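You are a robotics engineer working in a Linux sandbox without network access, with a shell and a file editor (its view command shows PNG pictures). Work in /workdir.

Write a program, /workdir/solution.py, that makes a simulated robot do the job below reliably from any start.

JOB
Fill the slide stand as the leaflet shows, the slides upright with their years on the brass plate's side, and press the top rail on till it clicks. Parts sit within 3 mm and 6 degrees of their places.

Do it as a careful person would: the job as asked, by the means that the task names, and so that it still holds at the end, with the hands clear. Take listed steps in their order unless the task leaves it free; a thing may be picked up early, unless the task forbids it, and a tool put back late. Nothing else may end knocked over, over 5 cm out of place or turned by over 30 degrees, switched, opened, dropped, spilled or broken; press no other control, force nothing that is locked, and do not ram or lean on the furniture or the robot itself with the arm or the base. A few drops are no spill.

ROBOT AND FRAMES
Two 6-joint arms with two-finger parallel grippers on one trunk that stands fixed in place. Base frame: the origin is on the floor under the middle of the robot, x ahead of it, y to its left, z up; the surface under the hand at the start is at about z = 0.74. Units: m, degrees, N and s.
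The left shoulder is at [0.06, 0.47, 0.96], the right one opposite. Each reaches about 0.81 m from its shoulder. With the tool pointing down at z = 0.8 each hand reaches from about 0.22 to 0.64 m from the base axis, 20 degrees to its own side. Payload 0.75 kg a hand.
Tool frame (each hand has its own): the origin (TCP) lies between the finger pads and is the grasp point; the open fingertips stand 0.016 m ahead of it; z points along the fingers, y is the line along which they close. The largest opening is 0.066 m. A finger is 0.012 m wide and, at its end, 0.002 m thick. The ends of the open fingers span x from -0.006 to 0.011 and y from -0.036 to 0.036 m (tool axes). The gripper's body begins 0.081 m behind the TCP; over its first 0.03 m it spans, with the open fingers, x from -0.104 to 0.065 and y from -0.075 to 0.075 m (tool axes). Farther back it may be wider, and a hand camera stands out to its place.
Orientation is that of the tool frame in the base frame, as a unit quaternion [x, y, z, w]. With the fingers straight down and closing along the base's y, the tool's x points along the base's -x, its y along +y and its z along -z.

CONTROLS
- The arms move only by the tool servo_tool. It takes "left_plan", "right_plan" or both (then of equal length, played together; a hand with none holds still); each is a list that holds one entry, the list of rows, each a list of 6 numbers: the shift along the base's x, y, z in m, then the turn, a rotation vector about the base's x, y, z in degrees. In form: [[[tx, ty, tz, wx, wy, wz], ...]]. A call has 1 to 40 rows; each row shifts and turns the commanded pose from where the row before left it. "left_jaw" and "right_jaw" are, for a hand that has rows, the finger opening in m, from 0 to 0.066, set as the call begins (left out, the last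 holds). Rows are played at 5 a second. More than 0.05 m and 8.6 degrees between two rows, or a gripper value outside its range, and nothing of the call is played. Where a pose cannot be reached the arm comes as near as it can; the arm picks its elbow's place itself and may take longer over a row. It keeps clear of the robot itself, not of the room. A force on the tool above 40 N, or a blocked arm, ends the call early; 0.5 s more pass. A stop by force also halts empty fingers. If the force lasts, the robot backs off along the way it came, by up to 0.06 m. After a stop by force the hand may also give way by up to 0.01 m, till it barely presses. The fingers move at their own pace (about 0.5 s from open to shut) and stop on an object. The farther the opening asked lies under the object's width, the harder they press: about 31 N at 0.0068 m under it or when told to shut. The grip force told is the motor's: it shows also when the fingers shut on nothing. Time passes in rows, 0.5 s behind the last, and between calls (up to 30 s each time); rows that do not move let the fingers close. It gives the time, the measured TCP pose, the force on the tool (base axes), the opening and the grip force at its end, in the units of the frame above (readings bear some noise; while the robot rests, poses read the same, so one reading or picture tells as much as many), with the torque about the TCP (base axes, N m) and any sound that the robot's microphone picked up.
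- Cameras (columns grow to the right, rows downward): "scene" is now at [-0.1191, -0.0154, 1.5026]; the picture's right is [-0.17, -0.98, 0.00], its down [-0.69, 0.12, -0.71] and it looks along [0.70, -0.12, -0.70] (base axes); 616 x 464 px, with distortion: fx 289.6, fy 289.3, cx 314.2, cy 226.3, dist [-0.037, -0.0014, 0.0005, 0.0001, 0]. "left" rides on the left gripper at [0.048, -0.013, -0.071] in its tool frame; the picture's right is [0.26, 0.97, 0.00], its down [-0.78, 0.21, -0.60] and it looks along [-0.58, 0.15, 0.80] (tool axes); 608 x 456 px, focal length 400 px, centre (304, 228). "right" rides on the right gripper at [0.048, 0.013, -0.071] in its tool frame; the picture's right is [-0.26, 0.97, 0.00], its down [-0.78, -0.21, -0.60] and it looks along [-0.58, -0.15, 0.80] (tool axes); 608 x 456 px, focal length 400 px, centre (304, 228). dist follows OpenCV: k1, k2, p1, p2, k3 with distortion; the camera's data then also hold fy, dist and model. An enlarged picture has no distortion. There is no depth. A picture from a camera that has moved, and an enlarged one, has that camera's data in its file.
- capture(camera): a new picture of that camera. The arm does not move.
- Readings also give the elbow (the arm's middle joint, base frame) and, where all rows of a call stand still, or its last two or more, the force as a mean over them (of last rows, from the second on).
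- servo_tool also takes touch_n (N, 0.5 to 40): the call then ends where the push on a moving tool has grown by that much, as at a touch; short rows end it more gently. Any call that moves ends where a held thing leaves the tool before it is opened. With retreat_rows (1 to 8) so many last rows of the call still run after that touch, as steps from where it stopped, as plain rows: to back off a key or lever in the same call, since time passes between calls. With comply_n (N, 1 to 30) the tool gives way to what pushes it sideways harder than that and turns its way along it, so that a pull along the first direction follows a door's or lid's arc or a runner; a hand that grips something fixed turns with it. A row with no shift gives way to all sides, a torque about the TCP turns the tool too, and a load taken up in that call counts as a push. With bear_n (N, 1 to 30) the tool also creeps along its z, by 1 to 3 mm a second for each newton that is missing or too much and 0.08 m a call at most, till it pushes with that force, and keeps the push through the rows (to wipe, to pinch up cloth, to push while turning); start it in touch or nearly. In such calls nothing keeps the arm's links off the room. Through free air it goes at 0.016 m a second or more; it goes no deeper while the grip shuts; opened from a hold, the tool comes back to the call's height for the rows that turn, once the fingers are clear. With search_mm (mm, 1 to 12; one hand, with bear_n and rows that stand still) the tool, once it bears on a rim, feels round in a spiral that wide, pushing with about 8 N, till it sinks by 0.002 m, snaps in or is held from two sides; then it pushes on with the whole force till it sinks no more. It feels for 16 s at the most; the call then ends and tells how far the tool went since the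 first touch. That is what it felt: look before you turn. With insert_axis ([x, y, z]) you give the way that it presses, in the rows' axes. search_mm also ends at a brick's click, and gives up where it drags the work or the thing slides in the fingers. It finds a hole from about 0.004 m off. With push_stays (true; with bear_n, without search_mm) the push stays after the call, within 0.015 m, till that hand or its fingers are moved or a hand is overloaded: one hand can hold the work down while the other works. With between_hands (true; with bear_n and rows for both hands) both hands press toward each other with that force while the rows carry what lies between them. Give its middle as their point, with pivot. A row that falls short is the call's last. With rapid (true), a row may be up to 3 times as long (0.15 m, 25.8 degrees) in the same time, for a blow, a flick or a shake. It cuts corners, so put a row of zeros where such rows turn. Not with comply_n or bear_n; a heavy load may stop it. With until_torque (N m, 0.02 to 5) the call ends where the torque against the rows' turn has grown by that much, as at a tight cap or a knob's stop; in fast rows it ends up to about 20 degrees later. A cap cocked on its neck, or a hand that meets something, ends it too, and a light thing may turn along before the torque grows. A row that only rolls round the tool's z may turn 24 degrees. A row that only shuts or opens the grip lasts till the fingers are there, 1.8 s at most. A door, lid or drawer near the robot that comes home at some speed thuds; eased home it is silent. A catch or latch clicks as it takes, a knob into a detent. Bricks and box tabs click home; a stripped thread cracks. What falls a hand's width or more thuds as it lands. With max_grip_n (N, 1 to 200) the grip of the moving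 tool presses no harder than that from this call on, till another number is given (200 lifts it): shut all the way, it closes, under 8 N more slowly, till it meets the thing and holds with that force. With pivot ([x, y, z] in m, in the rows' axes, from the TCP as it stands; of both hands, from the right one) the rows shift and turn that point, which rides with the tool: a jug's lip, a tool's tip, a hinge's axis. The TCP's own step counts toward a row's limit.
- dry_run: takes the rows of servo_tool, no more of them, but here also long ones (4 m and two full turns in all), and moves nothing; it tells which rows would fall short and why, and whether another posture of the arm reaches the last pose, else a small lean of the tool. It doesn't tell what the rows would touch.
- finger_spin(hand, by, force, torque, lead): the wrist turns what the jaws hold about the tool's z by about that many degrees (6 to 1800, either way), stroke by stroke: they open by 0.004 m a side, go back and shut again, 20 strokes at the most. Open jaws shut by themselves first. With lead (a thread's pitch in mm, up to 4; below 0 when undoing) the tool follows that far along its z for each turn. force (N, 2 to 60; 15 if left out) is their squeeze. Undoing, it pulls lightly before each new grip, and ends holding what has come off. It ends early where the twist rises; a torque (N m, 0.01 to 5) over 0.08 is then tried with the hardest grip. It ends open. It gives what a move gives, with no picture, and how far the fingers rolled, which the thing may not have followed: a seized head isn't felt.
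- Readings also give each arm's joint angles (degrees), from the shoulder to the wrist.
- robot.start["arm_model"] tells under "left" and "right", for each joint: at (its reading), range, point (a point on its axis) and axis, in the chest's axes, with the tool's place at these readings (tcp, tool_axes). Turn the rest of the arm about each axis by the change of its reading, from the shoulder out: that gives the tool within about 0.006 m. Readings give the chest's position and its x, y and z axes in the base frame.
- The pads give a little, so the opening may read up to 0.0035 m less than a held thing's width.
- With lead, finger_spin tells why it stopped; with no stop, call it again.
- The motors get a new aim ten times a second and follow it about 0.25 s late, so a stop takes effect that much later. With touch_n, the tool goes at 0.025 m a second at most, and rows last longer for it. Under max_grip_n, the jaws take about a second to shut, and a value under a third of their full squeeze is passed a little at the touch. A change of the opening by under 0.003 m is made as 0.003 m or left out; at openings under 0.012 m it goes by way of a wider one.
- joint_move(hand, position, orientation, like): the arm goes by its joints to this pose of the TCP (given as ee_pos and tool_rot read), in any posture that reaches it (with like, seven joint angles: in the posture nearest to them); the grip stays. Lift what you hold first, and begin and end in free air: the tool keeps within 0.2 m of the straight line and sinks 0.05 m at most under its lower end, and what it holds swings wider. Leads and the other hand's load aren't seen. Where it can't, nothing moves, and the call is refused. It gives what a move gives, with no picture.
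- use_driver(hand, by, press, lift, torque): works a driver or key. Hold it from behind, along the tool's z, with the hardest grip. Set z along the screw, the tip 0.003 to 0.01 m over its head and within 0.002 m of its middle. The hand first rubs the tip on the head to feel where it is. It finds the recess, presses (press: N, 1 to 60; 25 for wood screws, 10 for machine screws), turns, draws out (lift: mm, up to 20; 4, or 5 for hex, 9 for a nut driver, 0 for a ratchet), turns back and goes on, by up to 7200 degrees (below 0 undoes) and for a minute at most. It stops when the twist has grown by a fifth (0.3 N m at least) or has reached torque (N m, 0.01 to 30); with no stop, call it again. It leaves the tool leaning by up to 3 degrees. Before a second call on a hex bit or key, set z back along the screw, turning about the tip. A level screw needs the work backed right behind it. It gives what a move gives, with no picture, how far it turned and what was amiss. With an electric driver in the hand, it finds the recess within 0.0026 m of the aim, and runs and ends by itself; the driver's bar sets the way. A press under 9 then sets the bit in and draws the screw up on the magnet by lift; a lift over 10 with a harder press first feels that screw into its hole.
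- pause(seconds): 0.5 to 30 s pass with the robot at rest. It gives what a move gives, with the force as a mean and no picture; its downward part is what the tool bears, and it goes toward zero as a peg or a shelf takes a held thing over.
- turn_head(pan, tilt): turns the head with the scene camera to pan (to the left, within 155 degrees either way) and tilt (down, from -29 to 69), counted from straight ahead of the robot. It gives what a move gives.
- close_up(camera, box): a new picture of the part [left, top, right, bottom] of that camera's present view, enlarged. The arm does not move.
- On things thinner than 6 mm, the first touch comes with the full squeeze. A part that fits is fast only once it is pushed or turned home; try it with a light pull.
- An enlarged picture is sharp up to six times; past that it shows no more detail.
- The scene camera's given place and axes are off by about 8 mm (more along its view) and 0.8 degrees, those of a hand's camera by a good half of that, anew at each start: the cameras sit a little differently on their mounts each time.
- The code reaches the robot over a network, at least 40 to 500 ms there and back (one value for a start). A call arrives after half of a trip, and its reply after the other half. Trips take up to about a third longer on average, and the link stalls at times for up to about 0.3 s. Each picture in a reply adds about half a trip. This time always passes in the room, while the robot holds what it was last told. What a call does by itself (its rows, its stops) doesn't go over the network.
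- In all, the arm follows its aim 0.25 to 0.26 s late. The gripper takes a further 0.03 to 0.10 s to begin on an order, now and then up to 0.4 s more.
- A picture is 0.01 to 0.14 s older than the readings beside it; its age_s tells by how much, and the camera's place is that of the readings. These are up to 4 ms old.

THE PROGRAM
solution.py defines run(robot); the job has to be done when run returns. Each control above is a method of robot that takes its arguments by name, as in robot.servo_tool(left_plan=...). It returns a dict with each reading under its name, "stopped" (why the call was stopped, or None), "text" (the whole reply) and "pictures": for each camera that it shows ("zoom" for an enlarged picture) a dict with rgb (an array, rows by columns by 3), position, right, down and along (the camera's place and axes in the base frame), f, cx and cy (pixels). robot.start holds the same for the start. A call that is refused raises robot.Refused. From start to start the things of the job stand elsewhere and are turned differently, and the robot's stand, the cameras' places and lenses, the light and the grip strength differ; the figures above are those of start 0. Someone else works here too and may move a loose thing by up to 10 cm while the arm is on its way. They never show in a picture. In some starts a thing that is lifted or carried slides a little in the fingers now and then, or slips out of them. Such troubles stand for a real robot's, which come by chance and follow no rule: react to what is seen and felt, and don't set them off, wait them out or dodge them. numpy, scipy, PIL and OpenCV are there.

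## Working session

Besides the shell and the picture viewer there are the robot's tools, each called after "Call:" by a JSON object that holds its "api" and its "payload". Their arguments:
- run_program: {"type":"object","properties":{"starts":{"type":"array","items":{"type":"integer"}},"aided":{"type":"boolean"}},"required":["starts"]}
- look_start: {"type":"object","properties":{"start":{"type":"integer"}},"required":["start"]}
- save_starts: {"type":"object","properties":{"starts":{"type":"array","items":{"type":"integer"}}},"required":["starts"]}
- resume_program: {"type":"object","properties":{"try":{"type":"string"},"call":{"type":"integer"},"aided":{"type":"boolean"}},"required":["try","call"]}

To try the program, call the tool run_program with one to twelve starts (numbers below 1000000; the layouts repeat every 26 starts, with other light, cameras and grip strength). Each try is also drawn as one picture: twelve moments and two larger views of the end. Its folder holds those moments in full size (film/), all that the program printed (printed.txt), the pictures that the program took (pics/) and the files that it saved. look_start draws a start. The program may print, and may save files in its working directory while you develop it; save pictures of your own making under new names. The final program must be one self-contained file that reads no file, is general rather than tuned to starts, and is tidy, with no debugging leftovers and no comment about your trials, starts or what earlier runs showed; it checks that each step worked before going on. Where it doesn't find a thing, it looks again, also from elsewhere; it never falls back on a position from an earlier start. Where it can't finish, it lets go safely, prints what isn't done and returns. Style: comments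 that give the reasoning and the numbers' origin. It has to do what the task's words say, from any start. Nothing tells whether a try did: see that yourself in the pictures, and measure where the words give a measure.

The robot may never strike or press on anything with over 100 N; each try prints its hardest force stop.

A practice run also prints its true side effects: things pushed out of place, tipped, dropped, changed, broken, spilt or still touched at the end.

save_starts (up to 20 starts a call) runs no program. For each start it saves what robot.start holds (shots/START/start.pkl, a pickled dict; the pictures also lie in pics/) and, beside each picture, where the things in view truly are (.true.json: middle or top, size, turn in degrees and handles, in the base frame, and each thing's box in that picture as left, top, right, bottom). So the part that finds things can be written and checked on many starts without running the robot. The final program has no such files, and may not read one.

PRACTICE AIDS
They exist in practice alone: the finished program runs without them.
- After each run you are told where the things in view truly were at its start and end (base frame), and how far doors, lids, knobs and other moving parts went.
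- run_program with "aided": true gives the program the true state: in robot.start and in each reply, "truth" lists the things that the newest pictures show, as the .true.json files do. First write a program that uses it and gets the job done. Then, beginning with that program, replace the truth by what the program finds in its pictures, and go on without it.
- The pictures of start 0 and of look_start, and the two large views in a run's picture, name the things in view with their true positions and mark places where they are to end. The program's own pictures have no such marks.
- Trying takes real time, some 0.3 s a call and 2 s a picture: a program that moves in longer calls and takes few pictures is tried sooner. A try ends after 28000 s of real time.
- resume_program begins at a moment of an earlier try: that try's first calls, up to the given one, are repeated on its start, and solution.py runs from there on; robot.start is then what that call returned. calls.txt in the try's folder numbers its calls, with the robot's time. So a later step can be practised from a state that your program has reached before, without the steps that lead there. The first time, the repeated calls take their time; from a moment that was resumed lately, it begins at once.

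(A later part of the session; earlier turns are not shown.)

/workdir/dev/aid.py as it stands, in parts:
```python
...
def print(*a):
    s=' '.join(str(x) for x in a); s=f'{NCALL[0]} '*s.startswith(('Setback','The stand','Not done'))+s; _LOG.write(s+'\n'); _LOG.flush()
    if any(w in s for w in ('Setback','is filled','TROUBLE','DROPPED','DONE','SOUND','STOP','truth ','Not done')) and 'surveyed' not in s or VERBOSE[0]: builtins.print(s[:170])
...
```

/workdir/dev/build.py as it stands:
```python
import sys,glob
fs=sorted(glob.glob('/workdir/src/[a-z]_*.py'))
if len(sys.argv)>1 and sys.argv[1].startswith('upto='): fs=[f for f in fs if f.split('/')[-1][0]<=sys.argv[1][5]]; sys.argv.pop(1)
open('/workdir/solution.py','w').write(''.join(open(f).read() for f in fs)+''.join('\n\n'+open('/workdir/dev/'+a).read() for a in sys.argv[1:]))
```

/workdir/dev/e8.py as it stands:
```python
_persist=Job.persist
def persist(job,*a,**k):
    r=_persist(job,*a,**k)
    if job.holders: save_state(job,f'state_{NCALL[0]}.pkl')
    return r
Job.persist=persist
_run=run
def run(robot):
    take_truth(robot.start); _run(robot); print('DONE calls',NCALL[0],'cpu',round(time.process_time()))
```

View /workdir/pics/s.png

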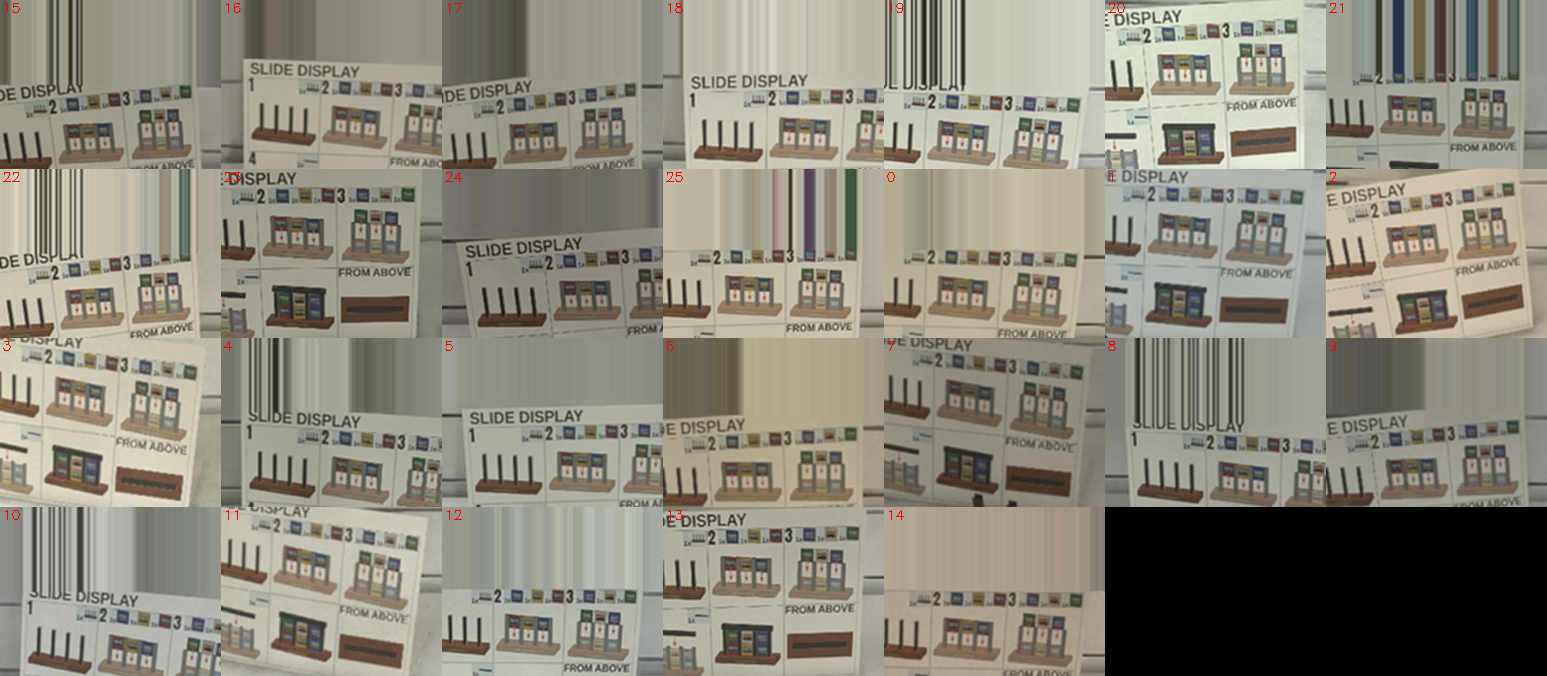

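Call:
{"api": "run_program", "payload": {"starts": [213,214,215,216,217,218,219,220,221,222,223,224]}}

```text
start 213: the program ran to its end; ended at 447 s after 271 calls; force stops 0; side effects: none; picture: runs/038_start213/film.png
truly, at the start (base frame, m): slide stand middle [0.549, -0.02, 0.806], turned 46.0 degrees; red framed slide middle [0.47, -0.307, 0.773], turned -104.0 degrees; yellow framed slide middle [0.613, 0.254, 0.773], turned -58.0 degrees; blue framed slide middle [0.534, 0.249, 0.773], turned -58.0 degrees; green framed slide middle [0.547, -0.287, 0.773], turned -104.0 degrees; white framed slide middle [0.489, -0.233, 0.773], turned -104.0 degrees; purple framed slide middle [0.574, 0.185, 0.773], turned -58.0 degrees; top rail middle [0.383, 0.199, 0.749], turned 103.0 degrees; slide holder middle [0.513, -0.278, 0.749], turned -104.0 degrees; slide holder middle [0.584, 0.236, 0.749], turned -58.0 degrees
truly, at the end (base frame, m): slide stand middle [0.535, -0.015, 0.806], turned 42.0 degrees; red framed slide middle [0.491, -0.053, 0.787], turned 42.0 degrees; yellow framed slide middle [0.535, -0.014, 0.787], turned 42.0 degrees; blue framed slide middle [0.579, 0.025, 0.787], turned 42.0 degrees; green framed slide middle [0.491, -0.054, 0.837], turned 42.0 degrees; white framed slide middle [0.535, -0.014, 0.837], turned 42.0 degrees; purple framed slide middle [0.579, 0.025, 0.837], turned 42.0 degrees; top rail middle [0.535, -0.015, 0.875], turned -138.0 degrees; slide holder middle [0.514, -0.279, 0.749], turned -104.0 degrees
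The stand is filled and the rail has clicked on.

start 214: the program ran to its end; ended at 455 s after 239 calls; force stops 0; side effects: none; picture: runs/038_start214/film.png
truly, at the start (base frame, m): slide stand middle [0.576, 0.091, 0.806], turned -68.0 degrees; red framed slide middle [0.471, -0.197, 0.773], turned -126.0 degrees; yellow framed slide middle [0.564, 0.328, 0.773], turned -115.0 degrees; blue framed slide middle [0.517, 0.392, 0.773], turned -115.0 degrees; green framed slide middle [0.55, -0.208, 0.773], turned -126.0 degrees; white framed slide middle [0.516, -0.136, 0.773], turned -126.0 degrees; purple framed slide middle [0.485, 0.323, 0.773], turned -115.0 degrees; top rail middle [0.314, 0.004, 0.749], turned 84.0 degrees; slide holder middle [0.522, -0.187, 0.749], turned -126.0 degrees; slide holder middle [0.532, 0.342, 0.749], turned -115.0 degrees
truly, at the end (base frame, m): slide stand middle [0.58, 0.101, 0.806], turned -65.0 degrees; red framed slide middle [0.555, 0.154, 0.787], turned -65.0 degrees; yellow framed slide middle [0.58, 0.101, 0.787], turned -65.0 degrees; blue framed slide middle [0.606, 0.047, 0.787], turned -65.0 degrees; green framed slide middle [0.555, 0.155, 0.837], turned -65.0 degrees; white framed slide middle [0.58, 0.101, 0.837], turned -65.0 degrees; purple framed slide middle [0.605, 0.047, 0.837], turned -65.0 degrees; top rail middle [0.58, 0.101, 0.875], turned 115.0 degrees; slide holder middle [0.53, 0.343, 0.749], turned -115.0 degrees
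The stand is filled and the rail has clicked on.

start 215: the program ran to its end; ended at 446 s after 267 calls; force stops 0; side effects: none; picture: runs/038_start215/film.png
truly, at the start (base frame, m): slide stand middle [0.576, 0.053, 0.806], turned -107.0 degrees; red framed slide middle [0.456, -0.248, 0.773], turned -59.0 degrees; yellow framed slide middle [0.575, 0.318, 0.773], turned -112.0 degrees; blue framed slide middle [0.525, 0.38, 0.773], turned -112.0 degrees; green framed slide middle [0.497, -0.18, 0.773], turned -59.0 degrees; white framed slide middle [0.417, -0.183, 0.773], turned -59.0 degrees; purple framed slide middle [0.496, 0.309, 0.773], turned -112.0 degrees; top rail middle [0.391, 0.167, 0.749], turned 114.0 degrees; slide holder middle [0.467, -0.198, 0.749], turned -59.0 degrees; slide holder middle [0.543, 0.332, 0.749], turned -112.0 degrees
truly, at the end (base frame, m): slide stand middle [0.566, 0.066, 0.806], turned -90.0 degrees; red framed slide middle [0.566, 0.125, 0.787], turned -90.0 degrees; yellow framed slide middle [0.566, 0.066, 0.787], turned -90.0 degrees; blue framed slide middle [0.566, 0.007, 0.787], turned -89.0 degrees; green framed slide middle [0.565, 0.125, 0.837], turned -90.0 degrees; white framed slide middle [0.566, 0.066, 0.837], turned -90.0 degrees; purple framed slide middle [0.566, 0.007, 0.837], turned -89.0 degrees; top rail middle [0.566, 0.066, 0.875], turned -90.0 degrees; slide holder middle [0.54, 0.332, 0.749], turned -112.0 degrees; slide holder middle [0.466, -0.198, 0.749], turned -59.0 degrees
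The stand is filled and the rail has clicked on.

start 216: the program ran to its end; ended at 538 s after 279 calls; force stops 0; side effects: none; picture: runs/038_start216/film.png
truly, at the start (base frame, m): slide stand middle [0.575, 0.033, 0.806], turned 87.0 degrees; red framed slide middle [0.476, -0.296, 0.773], turned -112.0 degrees; yellow framed slide middle [0.569, 0.28, 0.773], turned -84.0 degrees; blue framed slide middle [0.496, 0.311, 0.773], turned -84.0 degrees; green framed slide middle [0.555, -0.287, 0.773], turned -112.0 degrees; white framed slide middle [0.505, -0.226, 0.773], turned -112.0 degrees; purple framed slide middle [0.503, 0.235, 0.773], turned -84.0 degrees; top rail middle [0.363, -0.028, 0.749], turned -51.0 degrees; slide holder middle [0.534, 0.277, 0.749], turned -84.0 degrees; slide holder middle [0.523, -0.274, 0.749], turned -112.0 degrees
truly, at the end (base frame, m): slide stand middle [0.575, 0.01, 0.806], turned -108.0 degrees; red framed slide middle [0.557, -0.046, 0.787], turned 72.0 degrees; yellow framed slide middle [0.575, 0.01, 0.787], turned 72.0 degrees; blue framed slide middle [0.593, 0.066, 0.787], turned 72.0 degrees; green framed slide middle [0.557, -0.046, 0.837], turned 72.0 degrees; white framed slide middle [0.575, 0.01, 0.837], turned 72.0 degrees; purple framed slide middle [0.594, 0.066, 0.837], turned 72.0 degrees; top rail middle [0.575, 0.01, 0.875], turned 72.0 degrees; slide holder middle [0.532, 0.277, 0.749], turned -84.0 degrees; slide holder middle [0.523, -0.274, 0.749], turned -113.0 degrees
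The stand is filled and the rail has clicked on.

start 217: the program ran to its end; ended at 472 s after 274 calls; force stops 0; side effects: none; picture: runs/038_start217/film.png
truly, at the start (base frame, m): slide stand middle [0.565, -0.099, 0.806], turned 85.0 degrees; red framed slide middle [0.395, -0.276, 0.773], turned -90.0 degrees; yellow framed slide middle [0.562, 0.174, 0.773], turned -88.0 degrees; blue framed slide middle [0.491, 0.209, 0.773], turned -88.0 degrees; green framed slide middle [0.465, -0.238, 0.773], turned -90.0 degrees; white framed slide middle [0.394, -0.2, 0.773], turned -90.0 degrees; purple framed slide middle [0.494, 0.133, 0.773], turned -88.0 degrees; top rail middle [0.398, 0.108, 0.749], turned 90.0 degrees; slide holder middle [0.43, -0.238, 0.749], turned -90.0 degrees; slide holder middle [0.528, 0.172, 0.749], turned -88.0 degrees
truly, at the end (base frame, m): slide stand middle [0.585, -0.083, 0.806], turned 100.0 degrees; red framed slide middle [0.594, -0.142, 0.787], turned 99.0 degrees; yellow framed slide middle [0.585, -0.083, 0.787], turned 99.0 degrees; blue framed slide middle [0.575, -0.024, 0.787], turned 100.0 degrees; green framed slide middle [0.594, -0.142, 0.837], turned 99.0 degrees; white framed slide middle [0.585, -0.082, 0.837], turned 100.0 degrees; purple framed slide middle [0.575, -0.025, 0.837], turned 99.0 degrees; top rail middle [0.585, -0.083, 0.875], turned -81.0 degrees; slide holder middle [0.429, -0.238, 0.749], turned -90.0 degrees
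The stand is filled and the rail has clicked on.

start 218: the program ran to its end; ended at 479 s after 232 calls; force stops 0; side effects: none; picture: runs/038_start218/film.png
truly, at the start (base frame, m): slide stand middle [0.381, -0.19, 0.806], turned 83.0 degrees; red framed slide middle [0.484, -0.312, 0.773], turned -90.0 degrees; yellow framed slide middle [0.557, 0.28, 0.773], turned -53.0 degrees; blue framed slide middle [0.478, 0.268, 0.773], turned -53.0 degrees; green framed slide middle [0.554, -0.274, 0.773], turned -90.0 degrees; white framed slide middle [0.484, -0.236, 0.773], turned -90.0 degrees; purple framed slide middle [0.524, 0.207, 0.773], turned -53.0 degrees; top rail middle [0.63, -0.221, 0.749], turned -75.0 degrees; slide holder middle [0.519, -0.274, 0.749], turned -90.0 degrees; slide holder middle [0.529, 0.259, 0.749], turned -53.0 degrees
truly, at the end (base frame, m): slide stand middle [0.375, -0.184, 0.806], turned 80.0 degrees; red framed slide middle [0.366, -0.243, 0.787], turned 80.0 degrees; yellow framed slide middle [0.375, -0.184, 0.787], turned 80.0 degrees; blue framed slide middle [0.385, -0.126, 0.787], turned 80.0 degrees; green framed slide middle [0.365, -0.243, 0.837], turned 81.0 degrees; white framed slide middle [0.375, -0.185, 0.837], turned 80.0 degrees; purple framed slide middle [0.385, -0.126, 0.837], turned 80.0 degrees; top rail middle [0.375, -0.184, 0.875], turned -99.0 degrees; slide holder middle [0.518, -0.274, 0.749], turned -90.0 degrees; slide holder middle [0.529, 0.259, 0.749], turned -53.0 degrees
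The stand is filled and the rail has clicked on.

start 219: the program ran to its end; ended at 466 s after 272 calls; force stops 0; side effects: none; picture: runs/038_start219/film.png
truly, at the start (base frame, m): slide stand middle [0.523, 0.033, 0.806], turned -89.0 degrees; red framed slide middle [0.488, -0.258, 0.773], turned -61.0 degrees; yellow framed slide middle [0.589, 0.281, 0.773], turned -116.0 degrees; blue framed slide middle [0.542, 0.346, 0.773], turned -116.0 degrees; green framed slide middle [0.531, -0.191, 0.773], turned -61.0 degrees; white framed slide middle [0.451, -0.191, 0.773], turned -61.0 degrees; purple framed slide middle [0.509, 0.277, 0.773], turned -116.0 degrees; top rail middle [0.349, 0.089, 0.749], turned 13.0 degrees; slide holder middle [0.557, 0.296, 0.749], turned -116.0 degrees; slide holder middle [0.5, -0.208, 0.749], turned -61.0 degrees
truly, at the end (base frame, m): slide stand middle [0.52, 0.036, 0.806], turned -86.0 degrees; red framed slide middle [0.516, 0.094, 0.787], turned -86.0 degrees; yellow framed slide middle [0.52, 0.035, 0.787], turned -86.0 degrees; blue framed slide middle [0.525, -0.024, 0.787], turned -86.0 degrees; green framed slide middle [0.516, 0.095, 0.837], turned -85.0 degrees; white framed slide middle [0.52, 0.036, 0.837], turned -86.0 degrees; purple framed slide middle [0.524, -0.023, 0.837], turned -86.0 degrees; top rail middle [0.52, 0.036, 0.875], turned 94.0 degrees; slide holder middle [0.557, 0.297, 0.749], turned -116.0 degrees
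The stand is filled and the rail has clicked on.

start 220: the program ran to its end; ended at 401 s after 223 calls; force stops 0; side effects: none; picture: runs/038_start220/film.png
truly, at the start (base frame, m): slide stand middle [0.379, 0.036, 0.806], turned 85.0 degrees; red framed slide middle [0.584, -0.28, 0.773], turned -71.0 degrees; yellow framed slide middle [0.597, 0.213, 0.773], turned -120.0 degrees; blue framed slide middle [0.556, 0.281, 0.773], turned -120.0 degrees; green framed slide middle [0.638, -0.221, 0.773], turned -71.0 degrees; white framed slide middle [0.56, -0.208, 0.773], turned -71.0 degrees; purple framed slide middle [0.518, 0.215, 0.773], turned -120.0 degrees; top rail middle [0.553, -0.026, 0.749], turned 75.0 degrees; slide holder middle [0.605, -0.232, 0.749], turned -71.0 degrees; slide holder middle [0.567, 0.23, 0.749], turned -120.0 degrees
truly, at the end (base frame, m): slide stand middle [0.361, 0.026, 0.806], turned 87.0 degrees; red framed slide middle [0.358, -0.034, 0.787], turned 87.0 degrees; yellow framed slide middle [0.36, 0.026, 0.787], turned 87.0 degrees; blue framed slide middle [0.364, 0.085, 0.787], turned 87.0 degrees; green framed slide middle [0.358, -0.033, 0.837], turned 87.0 degrees; white framed slide middle [0.36, 0.026, 0.837], turned 87.0 degrees; purple framed slide middle [0.364, 0.085, 0.837], turned 87.0 degrees; top rail middle [0.361, 0.026, 0.875], turned 87.0 degrees
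Setback: the rail is not where it was.
The stand is filled and the rail has clicked on.

start 221: the program ran to its end; ended at 452 s after 228 calls; force stops 0; side effects: none; picture: runs/038_start221/film.png
truly, at the start (base frame, m): slide stand middle [0.481, 0.01, 0.806], turned -39.0 degrees; red framed slide middle [0.375, -0.268, 0.773], turned -114.0 degrees; yellow framed slide middle [0.631, 0.272, 0.773], turned -93.0 degrees; blue framed slide middle [0.563, 0.314, 0.773], turned -93.0 degrees; green framed slide middle [0.454, -0.262, 0.773], turned -114.0 degrees; white framed slide middle [0.406, -0.199, 0.773], turned -114.0 degrees; purple framed slide middle [0.559, 0.238, 0.773], turned -93.0 degrees; top rail middle [0.407, 0.279, 0.749], turned 93.0 degrees; slide holder middle [0.422, -0.248, 0.749], turned -114.0 degrees
truly, at the end (base frame, m): slide stand middle [0.488, 0.019, 0.806], turned -36.0 degrees; red framed slide middle [0.441, 0.054, 0.787], turned -37.0 degrees; yellow framed slide middle [0.488, 0.019, 0.787], turned -36.0 degrees; blue framed slide middle [0.535, -0.016, 0.787], turned -37.0 degrees; green framed slide middle [0.441, 0.053, 0.837], turned -36.0 degrees; white framed slide middle [0.488, 0.018, 0.837], turned -36.0 degrees; purple framed slide middle [0.535, -0.016, 0.837], turned -36.0 degrees; top rail middle [0.488, 0.019, 0.875], turned 144.0 degrees; slide holder middle [0.422, -0.248, 0.749], turned -114.0 degrees
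Setback: the rail is not where it was.
The stand is filled and the rail has clicked on.

start 222: the program ran to its end; ended at 496 s after 269 calls; force stops 0; side effects: none; picture: runs/038_start222/film.png
truly, at the start (base frame, m): slide stand middle [0.584, -0.13, 0.806], turned 34.0 degrees; red framed slide middle [0.502, -0.378, 0.773], turned -123.0 degrees; yellow framed slide middle [0.493, 0.098, 0.773], turned -72.0 degrees; blue framed slide middle [0.415, 0.112, 0.773], turned -72.0 degrees; green framed slide middle [0.582, -0.384, 0.773], turned -123.0 degrees; white framed slide middle [0.544, -0.314, 0.773], turned -123.0 degrees; purple framed slide middle [0.439, 0.04, 0.773], turned -72.0 degrees; top rail middle [0.374, -0.222, 0.749], turned -86.0 degrees; slide holder middle [0.46, 0.087, 0.749], turned -72.0 degrees; slide holder middle [0.553, -0.365, 0.749], turned -123.0 degrees
truly, at the end (base frame, m): slide stand middle [0.572, -0.111, 0.806], turned 34.0 degrees; red framed slide middle [0.523, -0.144, 0.787], turned 34.0 degrees; yellow framed slide middle [0.572, -0.112, 0.787], turned 34.0 degrees; blue framed slide middle [0.622, -0.079, 0.787], turned 34.0 degrees; green framed slide middle [0.523, -0.143, 0.837], turned 34.0 degrees; white framed slide middle [0.572, -0.111, 0.837], turned 34.0 degrees; purple framed slide middle [0.621, -0.079, 0.837], turned 34.0 degrees; top rail middle [0.572, -0.111, 0.875], turned -147.0 degrees; slide holder middle [0.551, -0.364, 0.749], turned -123.0 degrees
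The stand is filled and the rail has clicked on.

start 223: the program ran to its end; ended at 410 s after 231 calls; force stops 0; side effects: none; picture: runs/038_start223/film.png
truly, at the start (base frame, m): slide stand middle [0.529, -0.017, 0.806], turned 32.0 degrees; red framed slide middle [0.55, -0.347, 0.773], turned -85.0 degrees; yellow framed slide middle [0.54, 0.22, 0.773], turned -120.0 degrees; blue framed slide middle [0.499, 0.288, 0.773], turned -120.0 degrees; green framed slide middle [0.617, -0.303, 0.773], turned -85.0 degrees; white framed slide middle [0.544, -0.271, 0.773], turned -85.0 degrees; purple framed slide middle [0.46, 0.222, 0.773], turned -120.0 degrees; top rail middle [0.44, -0.251, 0.749], turned -67.0 degrees; slide holder middle [0.51, 0.238, 0.749], turned -120.0 degrees
truly, at the end (base frame, m): slide stand middle [0.526, -0.016, 0.806], turned 32.0 degrees; red framed slide middle [0.477, -0.047, 0.787], turned 32.0 degrees; yellow framed slide middle [0.526, -0.016, 0.787], turned 32.0 degrees; blue framed slide middle [0.576, 0.015, 0.787], turned 32.0 degrees; green framed slide middle [0.477, -0.048, 0.837], turned 32.0 degrees; white framed slide middle [0.527, -0.016, 0.837], turned 32.0 degrees; purple framed slide middle [0.576, 0.015, 0.837], turned 32.0 degrees; top rail middle [0.526, -0.016, 0.875], turned -148.0 degrees; slide holder middle [0.509, 0.238, 0.749], turned -120.0 degrees
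The stand is filled and the rail has clicked on.

start 224: the program ran to its end; ended at 1091 s after 463 calls; force stops 0; side effects: none; picture: runs/038_start224/film.png
truly, at the start (base frame, m): slide stand middle [0.359, 0.105, 0.806], turned 105.0 degrees; red framed slide middle [0.488, -0.325, 0.773], turned -76.0 degrees; yellow framed slide middle [0.643, 0.159, 0.773], turned -115.0 degrees; blue framed slide middle [0.595, 0.223, 0.773], turned -115.0 degrees; green framed slide middle [0.546, -0.271, 0.773], turned -76.0 degrees; white framed slide middle [0.469, -0.251, 0.773], turned -76.0 degrees; purple framed slide middle [0.563, 0.154, 0.773], turned -115.0 degrees; top rail middle [0.552, -0.09, 0.749], turned 17.0 degrees; slide holder middle [0.512, -0.279, 0.749], turned -76.0 degrees; slide holder middle [0.611, 0.174, 0.749], turned -115.0 degrees
truly, at the end (base frame, m): slide stand middle [0.342, 0.091, 0.806], turned 104.0 degrees; red framed slide middle [0.356, 0.034, 0.787], turned 104.0 degrees; yellow framed slide middle [0.342, 0.091, 0.787], turned 104.0 degrees; blue framed slide middle [0.328, 0.147, 0.787], turned 105.0 degrees; green framed slide middle [0.356, 0.033, 0.837], turned 104.0 degrees; white framed slide middle [0.342, 0.091, 0.837], turned 104.0 degrees; purple framed slide middle [0.327, 0.148, 0.837], turned 104.0 degrees; top rail middle [0.558, -0.091, 0.749], turned 15.0 degrees; slide holder middle [0.513, -0.279, 0.749], turned -76.0 degrees
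Setback: the rail is not seen over the stand.
Setback: the rail is not seen over the stand.
Setback: the rail is not seen over the stand.
Setback: the rail is not seen over the stand.
Setback: the rail is not seen over the stand.
Setback: the rail is not seen over the stand.
Setback: the rail is not seen over the stand.
Setback: the rail is not seen over the stand.
Setback: the rail is not seen over the stand.
Setback: the rail is not seen over the stand.
Setback: the rail is not seen over the stand.
Setback: the rail is not seen over the stand.
Not done: the rail is not on.
```

```bash
cd /workdir; python3 - <<'EOF'
import glob,cv2,numpy as np
fs=sorted(glob.glob('/workdir/runs/038_start216/pics/*.png'))
print(' '.join(f.split('/')[-1][:-4].replace('_','') for f in fs[:45]))
def tile(f):
    im=cv2.resize((255*(cv2.imread(f)/255.)**(1/1.3)).astype(np.uint8)[:456,:608],None,fx=.42,fy=.42,interpolation=cv2.INTER_AREA); cv2.putText(im,f.split('/')[-1][:-4],(2,12),0,0.45,(0,0,255),1); return im
ims=[tile(f) for f in fs[3:39]]
cv2.imwrite('/workdir/pics/s.png',np.vstack([np.hstack(ims[i:i+6]) for i in range(0,len(ims),6)]))
EOF
```

```text
000left 000right 000scene 004left 005right 007scene 008zoom 009zoom 010zoom 011zoom 012zoom 015right 017right 038zoom 039zoom 040zoom 041zoom 042zoom 045left 047left 058zoom 059zoom 060zoom 061zoom 062zoom 065left 067left 078zoom 079zoom 080zoom 081zoom 082zoom 085right 088right 095right 099right 102right 105right 107right 112right 116left 118left 124left 128left 130left
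```

View /workdir/pics/s.png

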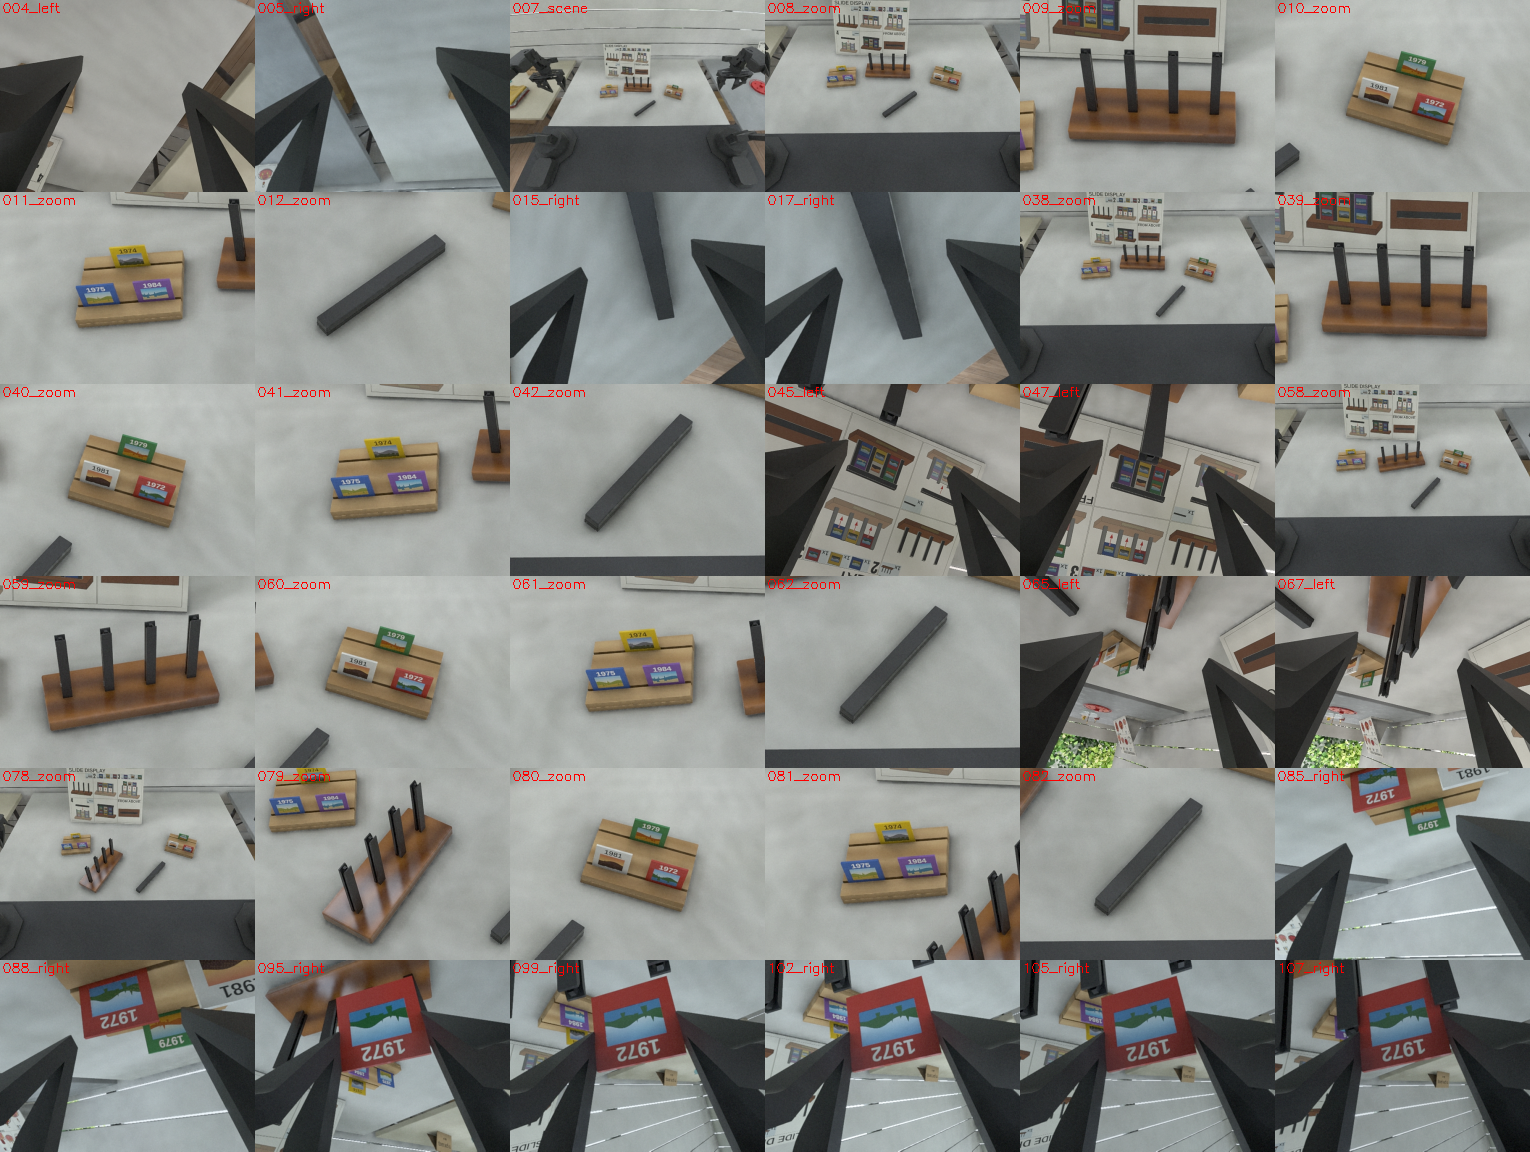

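```bash
cd /workdir; python3 - <<'EOF'
import glob,cv2,numpy as np
fs=sorted(glob.glob('/workdir/runs/038_start216/pics/*.png'))
print(' '.join(f.split('/')[-1][:-4].replace('_','') for f in fs[45:]))
def tile(f):
    im=cv2.resize((255*(cv2.imread(f)/255.)**(1/1.3)).astype(np.uint8)[:456,:608],None,fx=.62,fy=.62,interpolation=cv2.INTER_AREA); cv2.putText(im,f.split('/')[-1][:-4],(2,12),0,0.45,(0,0,255),1); return im
g=lambda n:glob.glob(f'/workdir/runs/038_start216/pics/{n:03d}_*')[0]
z=[f for f in fs if 'zoom' in f]
ims=[tile(f) for f in [g(9),g(79),g(112),z[-7],z[-3]]]+[tile(f) for f in fs if 'zoom' not in f][-7:-4]
cv2.imwrite('/workdir/pics/s.png',np.vstack([np.hstack(ims[i:i+4]) for i in range(0,len(ims),4)]))
EOF
```

```text
134left 137left 139left 145left 148left 150left 155left 158right 160right 166right 170right 172right 176right 179right 181right 186right 191right 195right 197right 199right 204right 207left 209left 215left 217left 219left 224left 226left 228left 244right 247right 249right 253right 255right 257right 261right 263right 265right 269right 271right 274right 289left 291left 300zoom 301zoom 302zoom 303zoom 305right 307right 316zoom 317zoom 318zoom 319zoomTraceback (most recent call last):
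  File "<stdin>", line 8, in <module>
  File "<stdin>", line 5, in tile
TypeError: unsupported operand type(s) for /: 'NoneType' and 'float'
```

View /workdir/pics/s.png

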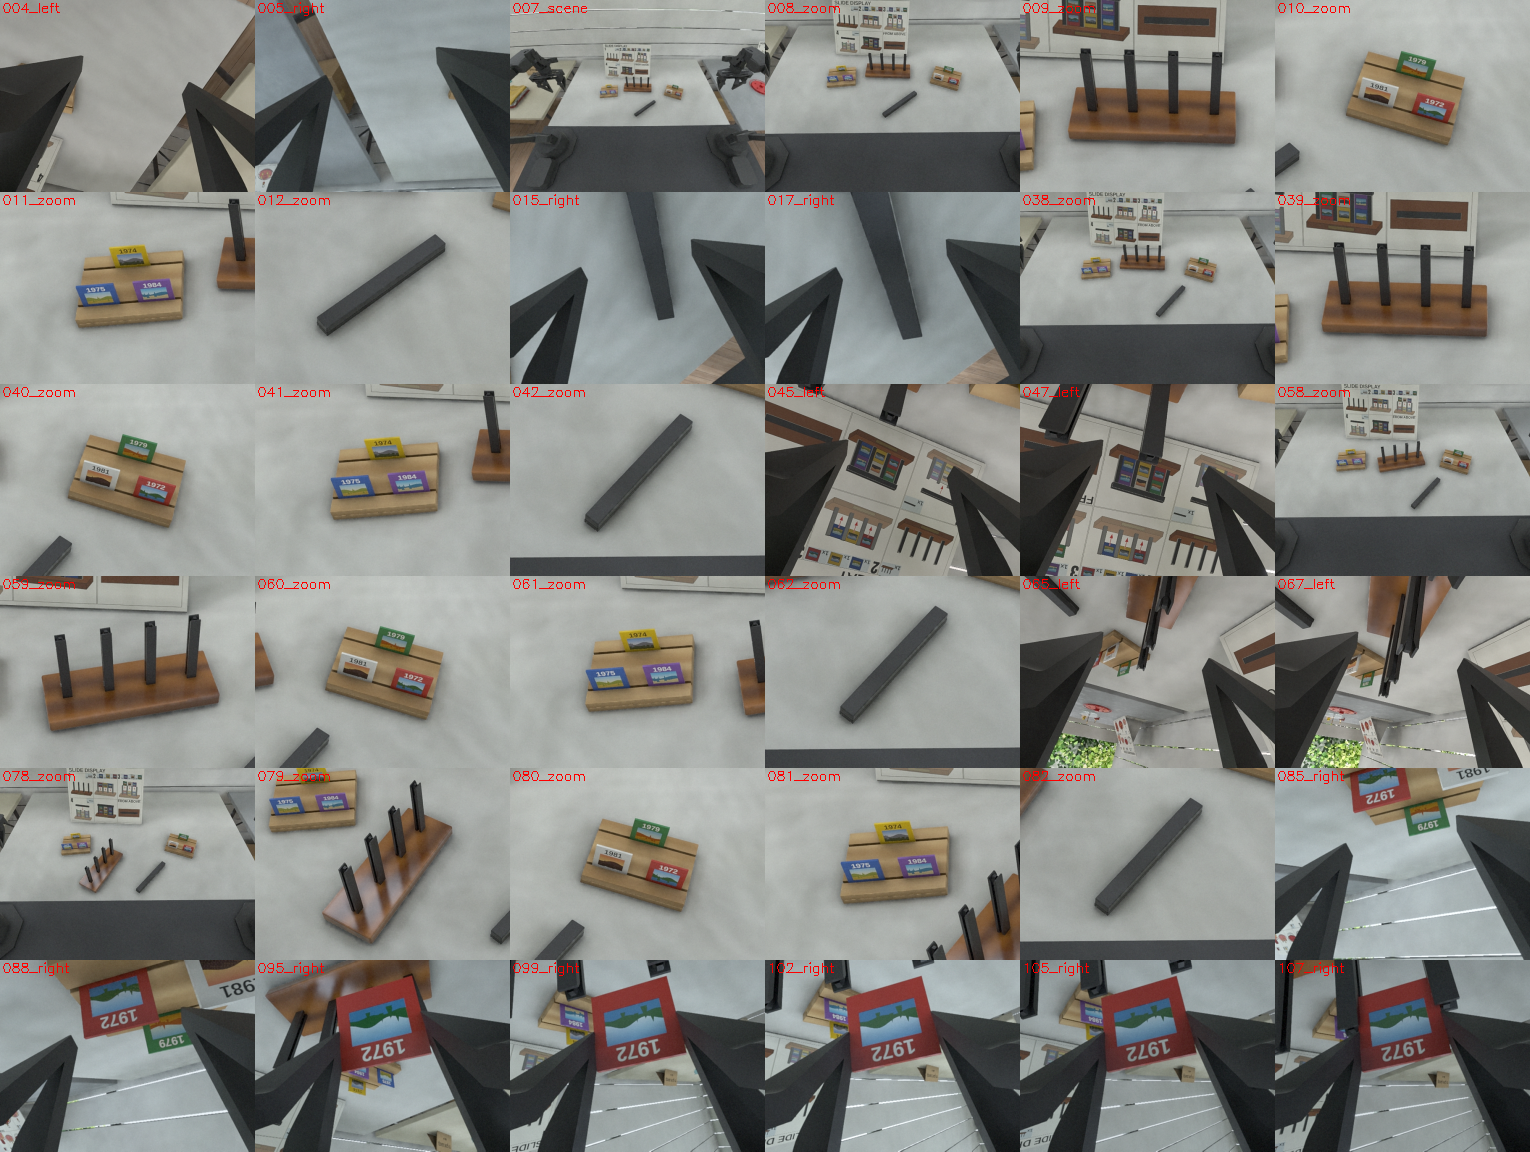

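```bash
cd /workdir; cat > dev/pics.py <<'EOF'
"""pics.py RUN_startN ids [c=4] [s=0.6] -> pics/s.png"""
import sys,glob,cv2,numpy as np
o=dict(a.split('=') for a in sys.argv[2:] if '=' in a); c=int(o.get('c',4)); s=float(o.get('s',.6))
def tile(n):
    f=glob.glob(f'/workdir/runs/{sys.argv[1]}/pics/{int(n):03d}_*.png')[0]
    im=cv2.resize((255*(cv2.imread(f)/255.)**(1/1.3)).astype(np.uint8)[:456,:608],None,fx=s,fy=s,interpolation=cv2.INTER_AREA); cv2.putText(im,f.split('/')[-1][:-4],(2,12),0,0.45,(0,0,255),1); return im
ims=[tile(a) for a in sys.argv[2:] if '=' not in a]
while len(ims)%c: ims.append(0*ims[0])
cv2.imwrite('/workdir/pics/s.png',np.vstack([np.hstack(ims[i:i+c]) for i in range(0,len(ims),c)]))
EOF
python3 dev/pics.py 038_start216 112 134 228 269 271 274 301 317 s=0.58
```

```text
(no output)
```

View /workdir/pics/s.png

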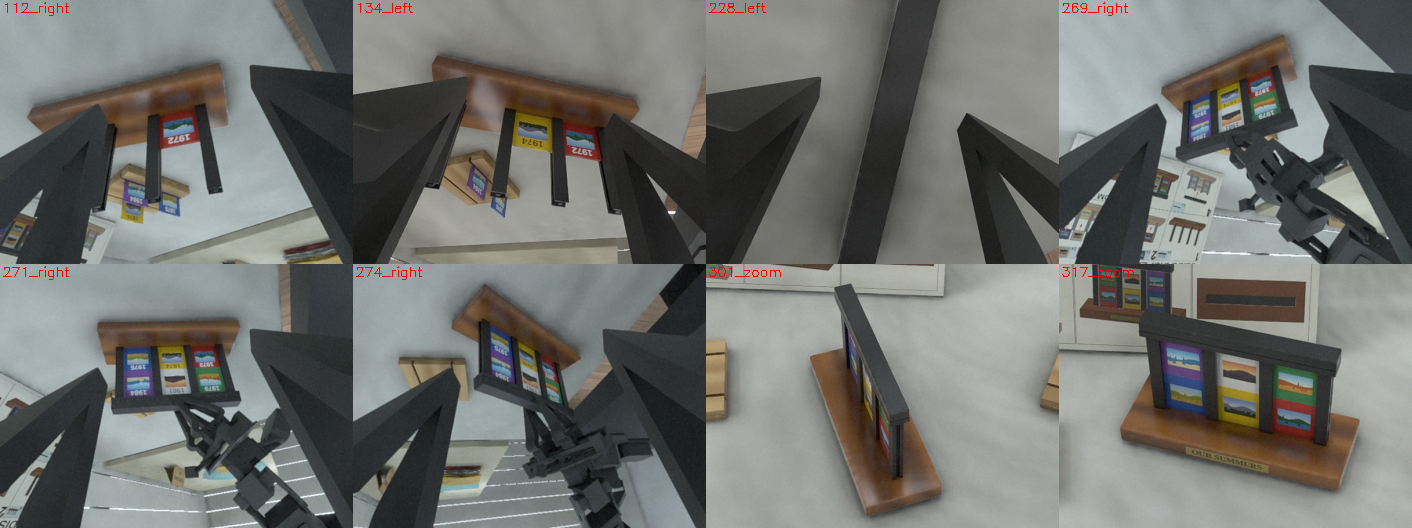

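```bash
cd /workdir; ls runs/038_start224/pics | grep png | sed 's/.png//;s/_//' | tr '\n' ' ' | cut -c1-1150; echo; sed -n 150,175p runs/038_start224/calls.txt | cut -d' ' -f1,4 | tr '\n' ' '
```

```text
000left 000right 000scene 004left 005right 007scene 008zoom 009zoom 010zoom 011zoom 012zoom 015left 017left 029zoom 030zoom 031zoom 032zoom 034zoom 036right 039right 047right 050right 053right 058right 062left 065left 072left 075left 077left 080left 085left 088left 090left 098left 102left 107left 109left 114left 118right 120right 126right 130right 132right 137right 139right 142right 149right 152right 154right 159right 163left 165left 171left 175left 177left 182left 185right 188right 205left 208left 210left 215left 217left 220left 223zoom 224zoom 225zoom 227zoom 231left 233left 236left 241left 243left 245left 249zoom 250zoom 251zoom 252zoom 257left 259left 261left 264zoom 265zoom 266zoom 268zoom 272left 274left 276left 281left 283left 285left 288zoom 289zoom 290zoom 292zoom 296left 298left 300left 307left 309left 311left 314zoom 315zoom 316zoom 318zoom 322left 324left 326left 330left 332left 335left 338zoom 339zoom 340zoom 341zoom 346left 348left 350left 356left 358left 360left 364zoom 365zoom 366zoom 367zoom 371left 373left 375left 379left 382left 384left 387zoom 388zoom 389zoom 390zoom 394left 397left 399left 405left 407left 409lef

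150 servo_tool 151 capture 152 servo_tool 153 servo_tool 154 capture 155 servo_tool 156 capture 157 servo_tool 158 servo_tool 159 servo_tool 160 servo_tool 161 servo_tool 162 servo_tool 163 servo_tool 164 servo_tool 165 servo_tool 166 servo_tool 167 servo_tool 168 servo_tool 169 servo_tool 170 servo_tool 171 servo_tool 172 capture 173 servo_tool 174 capture 175 servo_tool 
```

```bash
cd /workdir; python3 dev/pics.py 038_start224 205 208 210 215 217 220 231 233 236 c=3 s=0.72
```

```text
(no output)
```

View /workdir/pics/s.png

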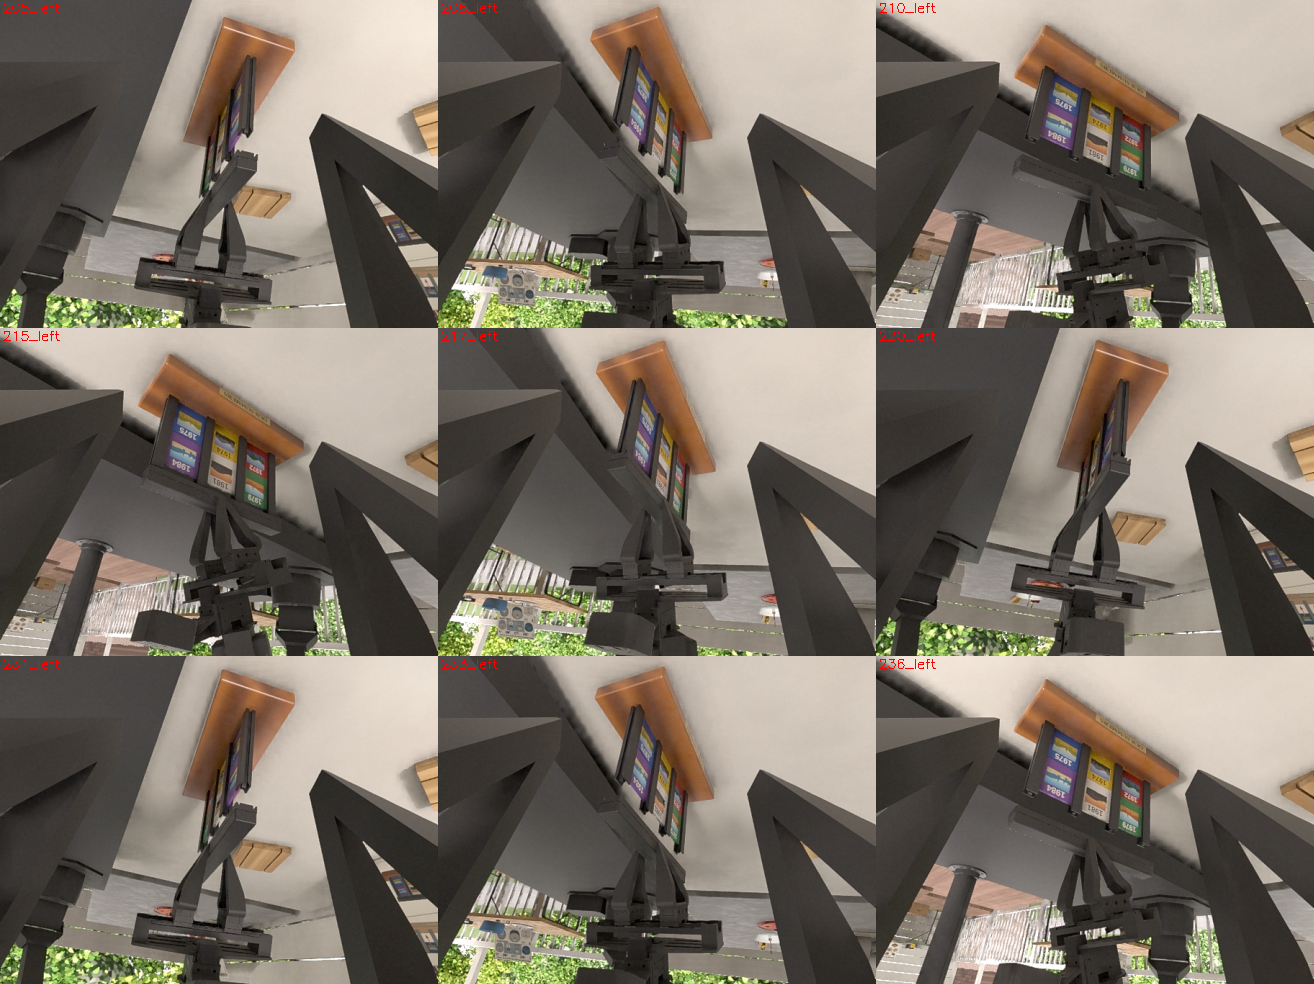

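```bash
cd /workdir; cp solution.py dev/solution_038.py; python3 dev/build.py aid.py e8.py
```

```text
(no output)
```

Call:
{"api": "run_program", "payload": {"starts": [216,224], "aided": true}}

```text
start 216: the program ran to its end; ended at 600 s after 305 calls; force stops 0; side effects: none; picture: runs/039_start216/film.png
truly, at the start (base frame, m): slide stand middle [0.575, 0.033, 0.806], turned 87.0 degrees; red framed slide middle [0.476, -0.296, 0.773], turned -112.0 degrees; yellow framed slide middle [0.569, 0.28, 0.773], turned -84.0 degrees; blue framed slide middle [0.496, 0.311, 0.773], turned -84.0 degrees; green framed slide middle [0.555, -0.287, 0.773], turned -112.0 degrees; white framed slide middle [0.505, -0.226, 0.773], turned -112.0 degrees; purple framed slide middle [0.503, 0.235, 0.773], turned -84.0 degrees; top rail middle [0.363, -0.028, 0.749], turned -51.0 degrees; slide holder middle [0.534, 0.277, 0.749], turned -84.0 degrees; slide holder middle [0.523, -0.274, 0.749], turned -112.0 degrees
truly, at the end (base frame, m): slide stand middle [0.569, 0.031, 0.806], turned 86.0 degrees; red framed slide middle [0.565, -0.028, 0.787], turned 86.0 degrees; yellow framed slide middle [0.57, 0.031, 0.787], turned 86.0 degrees; blue framed slide middle [0.574, 0.09, 0.787], turned 86.0 degrees; green framed slide middle [0.565, -0.027, 0.837], turned 85.0 degrees; white framed slide middle [0.569, 0.031, 0.837], turned 86.0 degrees; purple framed slide middle [0.574, 0.091, 0.837], turned 85.0 degrees; top rail middle [0.569, 0.031, 0.875], turned 86.0 degrees; slide holder middle [0.532, 0.277, 0.749], turned -84.0 degrees; slide holder middle [0.523, -0.274, 0.749], turned -112.0 degrees
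   SOUND 269 heard: snap
305 The stand is filled and the rail has clicked on.
DONE calls 305 cpu 71

start 224: the program ran to its end; ended at 1135 s after 461 calls; force stops 0; side effects: none; picture: runs/039_start224/film.png
truly, at the start (base frame, m): slide stand middle [0.359, 0.105, 0.806], turned 105.0 degrees; red framed slide middle [0.488, -0.325, 0.773], turned -76.0 degrees; yellow framed slide middle [0.643, 0.159, 0.773], turned -115.0 degrees; blue framed slide middle [0.595, 0.223, 0.773], turned -115.0 degrees; green framed slide middle [0.546, -0.271, 0.773], turned -76.0 degrees; white framed slide middle [0.469, -0.251, 0.773], turned -76.0 degrees; purple framed slide middle [0.563, 0.154, 0.773], turned -115.0 degrees; top rail middle [0.552, -0.09, 0.749], turned 17.0 degrees; slide holder middle [0.512, -0.279, 0.749], turned -76.0 degrees; slide holder middle [0.611, 0.174, 0.749], turned -115.0 degrees
truly, at the end (base frame, m): slide stand middle [0.342, 0.088, 0.806], turned 104.0 degrees; red framed slide middle [0.357, 0.031, 0.787], turned 104.0 degrees; yellow framed slide middle [0.342, 0.088, 0.787], turned 104.0 degrees; blue framed slide middle [0.327, 0.146, 0.787], turned 104.0 degrees; green framed slide middle [0.357, 0.031, 0.837], turned 104.0 degrees; white framed slide middle [0.342, 0.089, 0.837], turned 105.0 degrees; purple framed slide middle [0.327, 0.145, 0.837], turned 105.0 degrees; top rail middle [0.556, -0.09, 0.749], turned 15.0 degrees; slide holder middle [0.513, -0.279, 0.749], turned -76.0 degrees
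   SOUND 65 heard: thud
   SOUND 84 heard: thud
178 Setback: the rail is not seen over the stand.
201 Setback: the rail is not seen over the stand.
225 Setback: the rail is not seen over the stand.
246 Setback: the rail is not seen over the stand.
270 Setback: the rail is not seen over the stand.
291 Setback: the rail is not seen over the stand.
314 Setback: the rail is not seen over the stand.
335 Setback: the rail is not seen over the stand.
359 Setback: the rail is not seen over the stand.
381 Setback: the rail is not seen over the stand.
403 Setback: the rail is not seen over the stand.
426 Setback: the rail is not seen over the stand.
461 Not done: the rail is not on.
DONE calls 461 cpu 291
```

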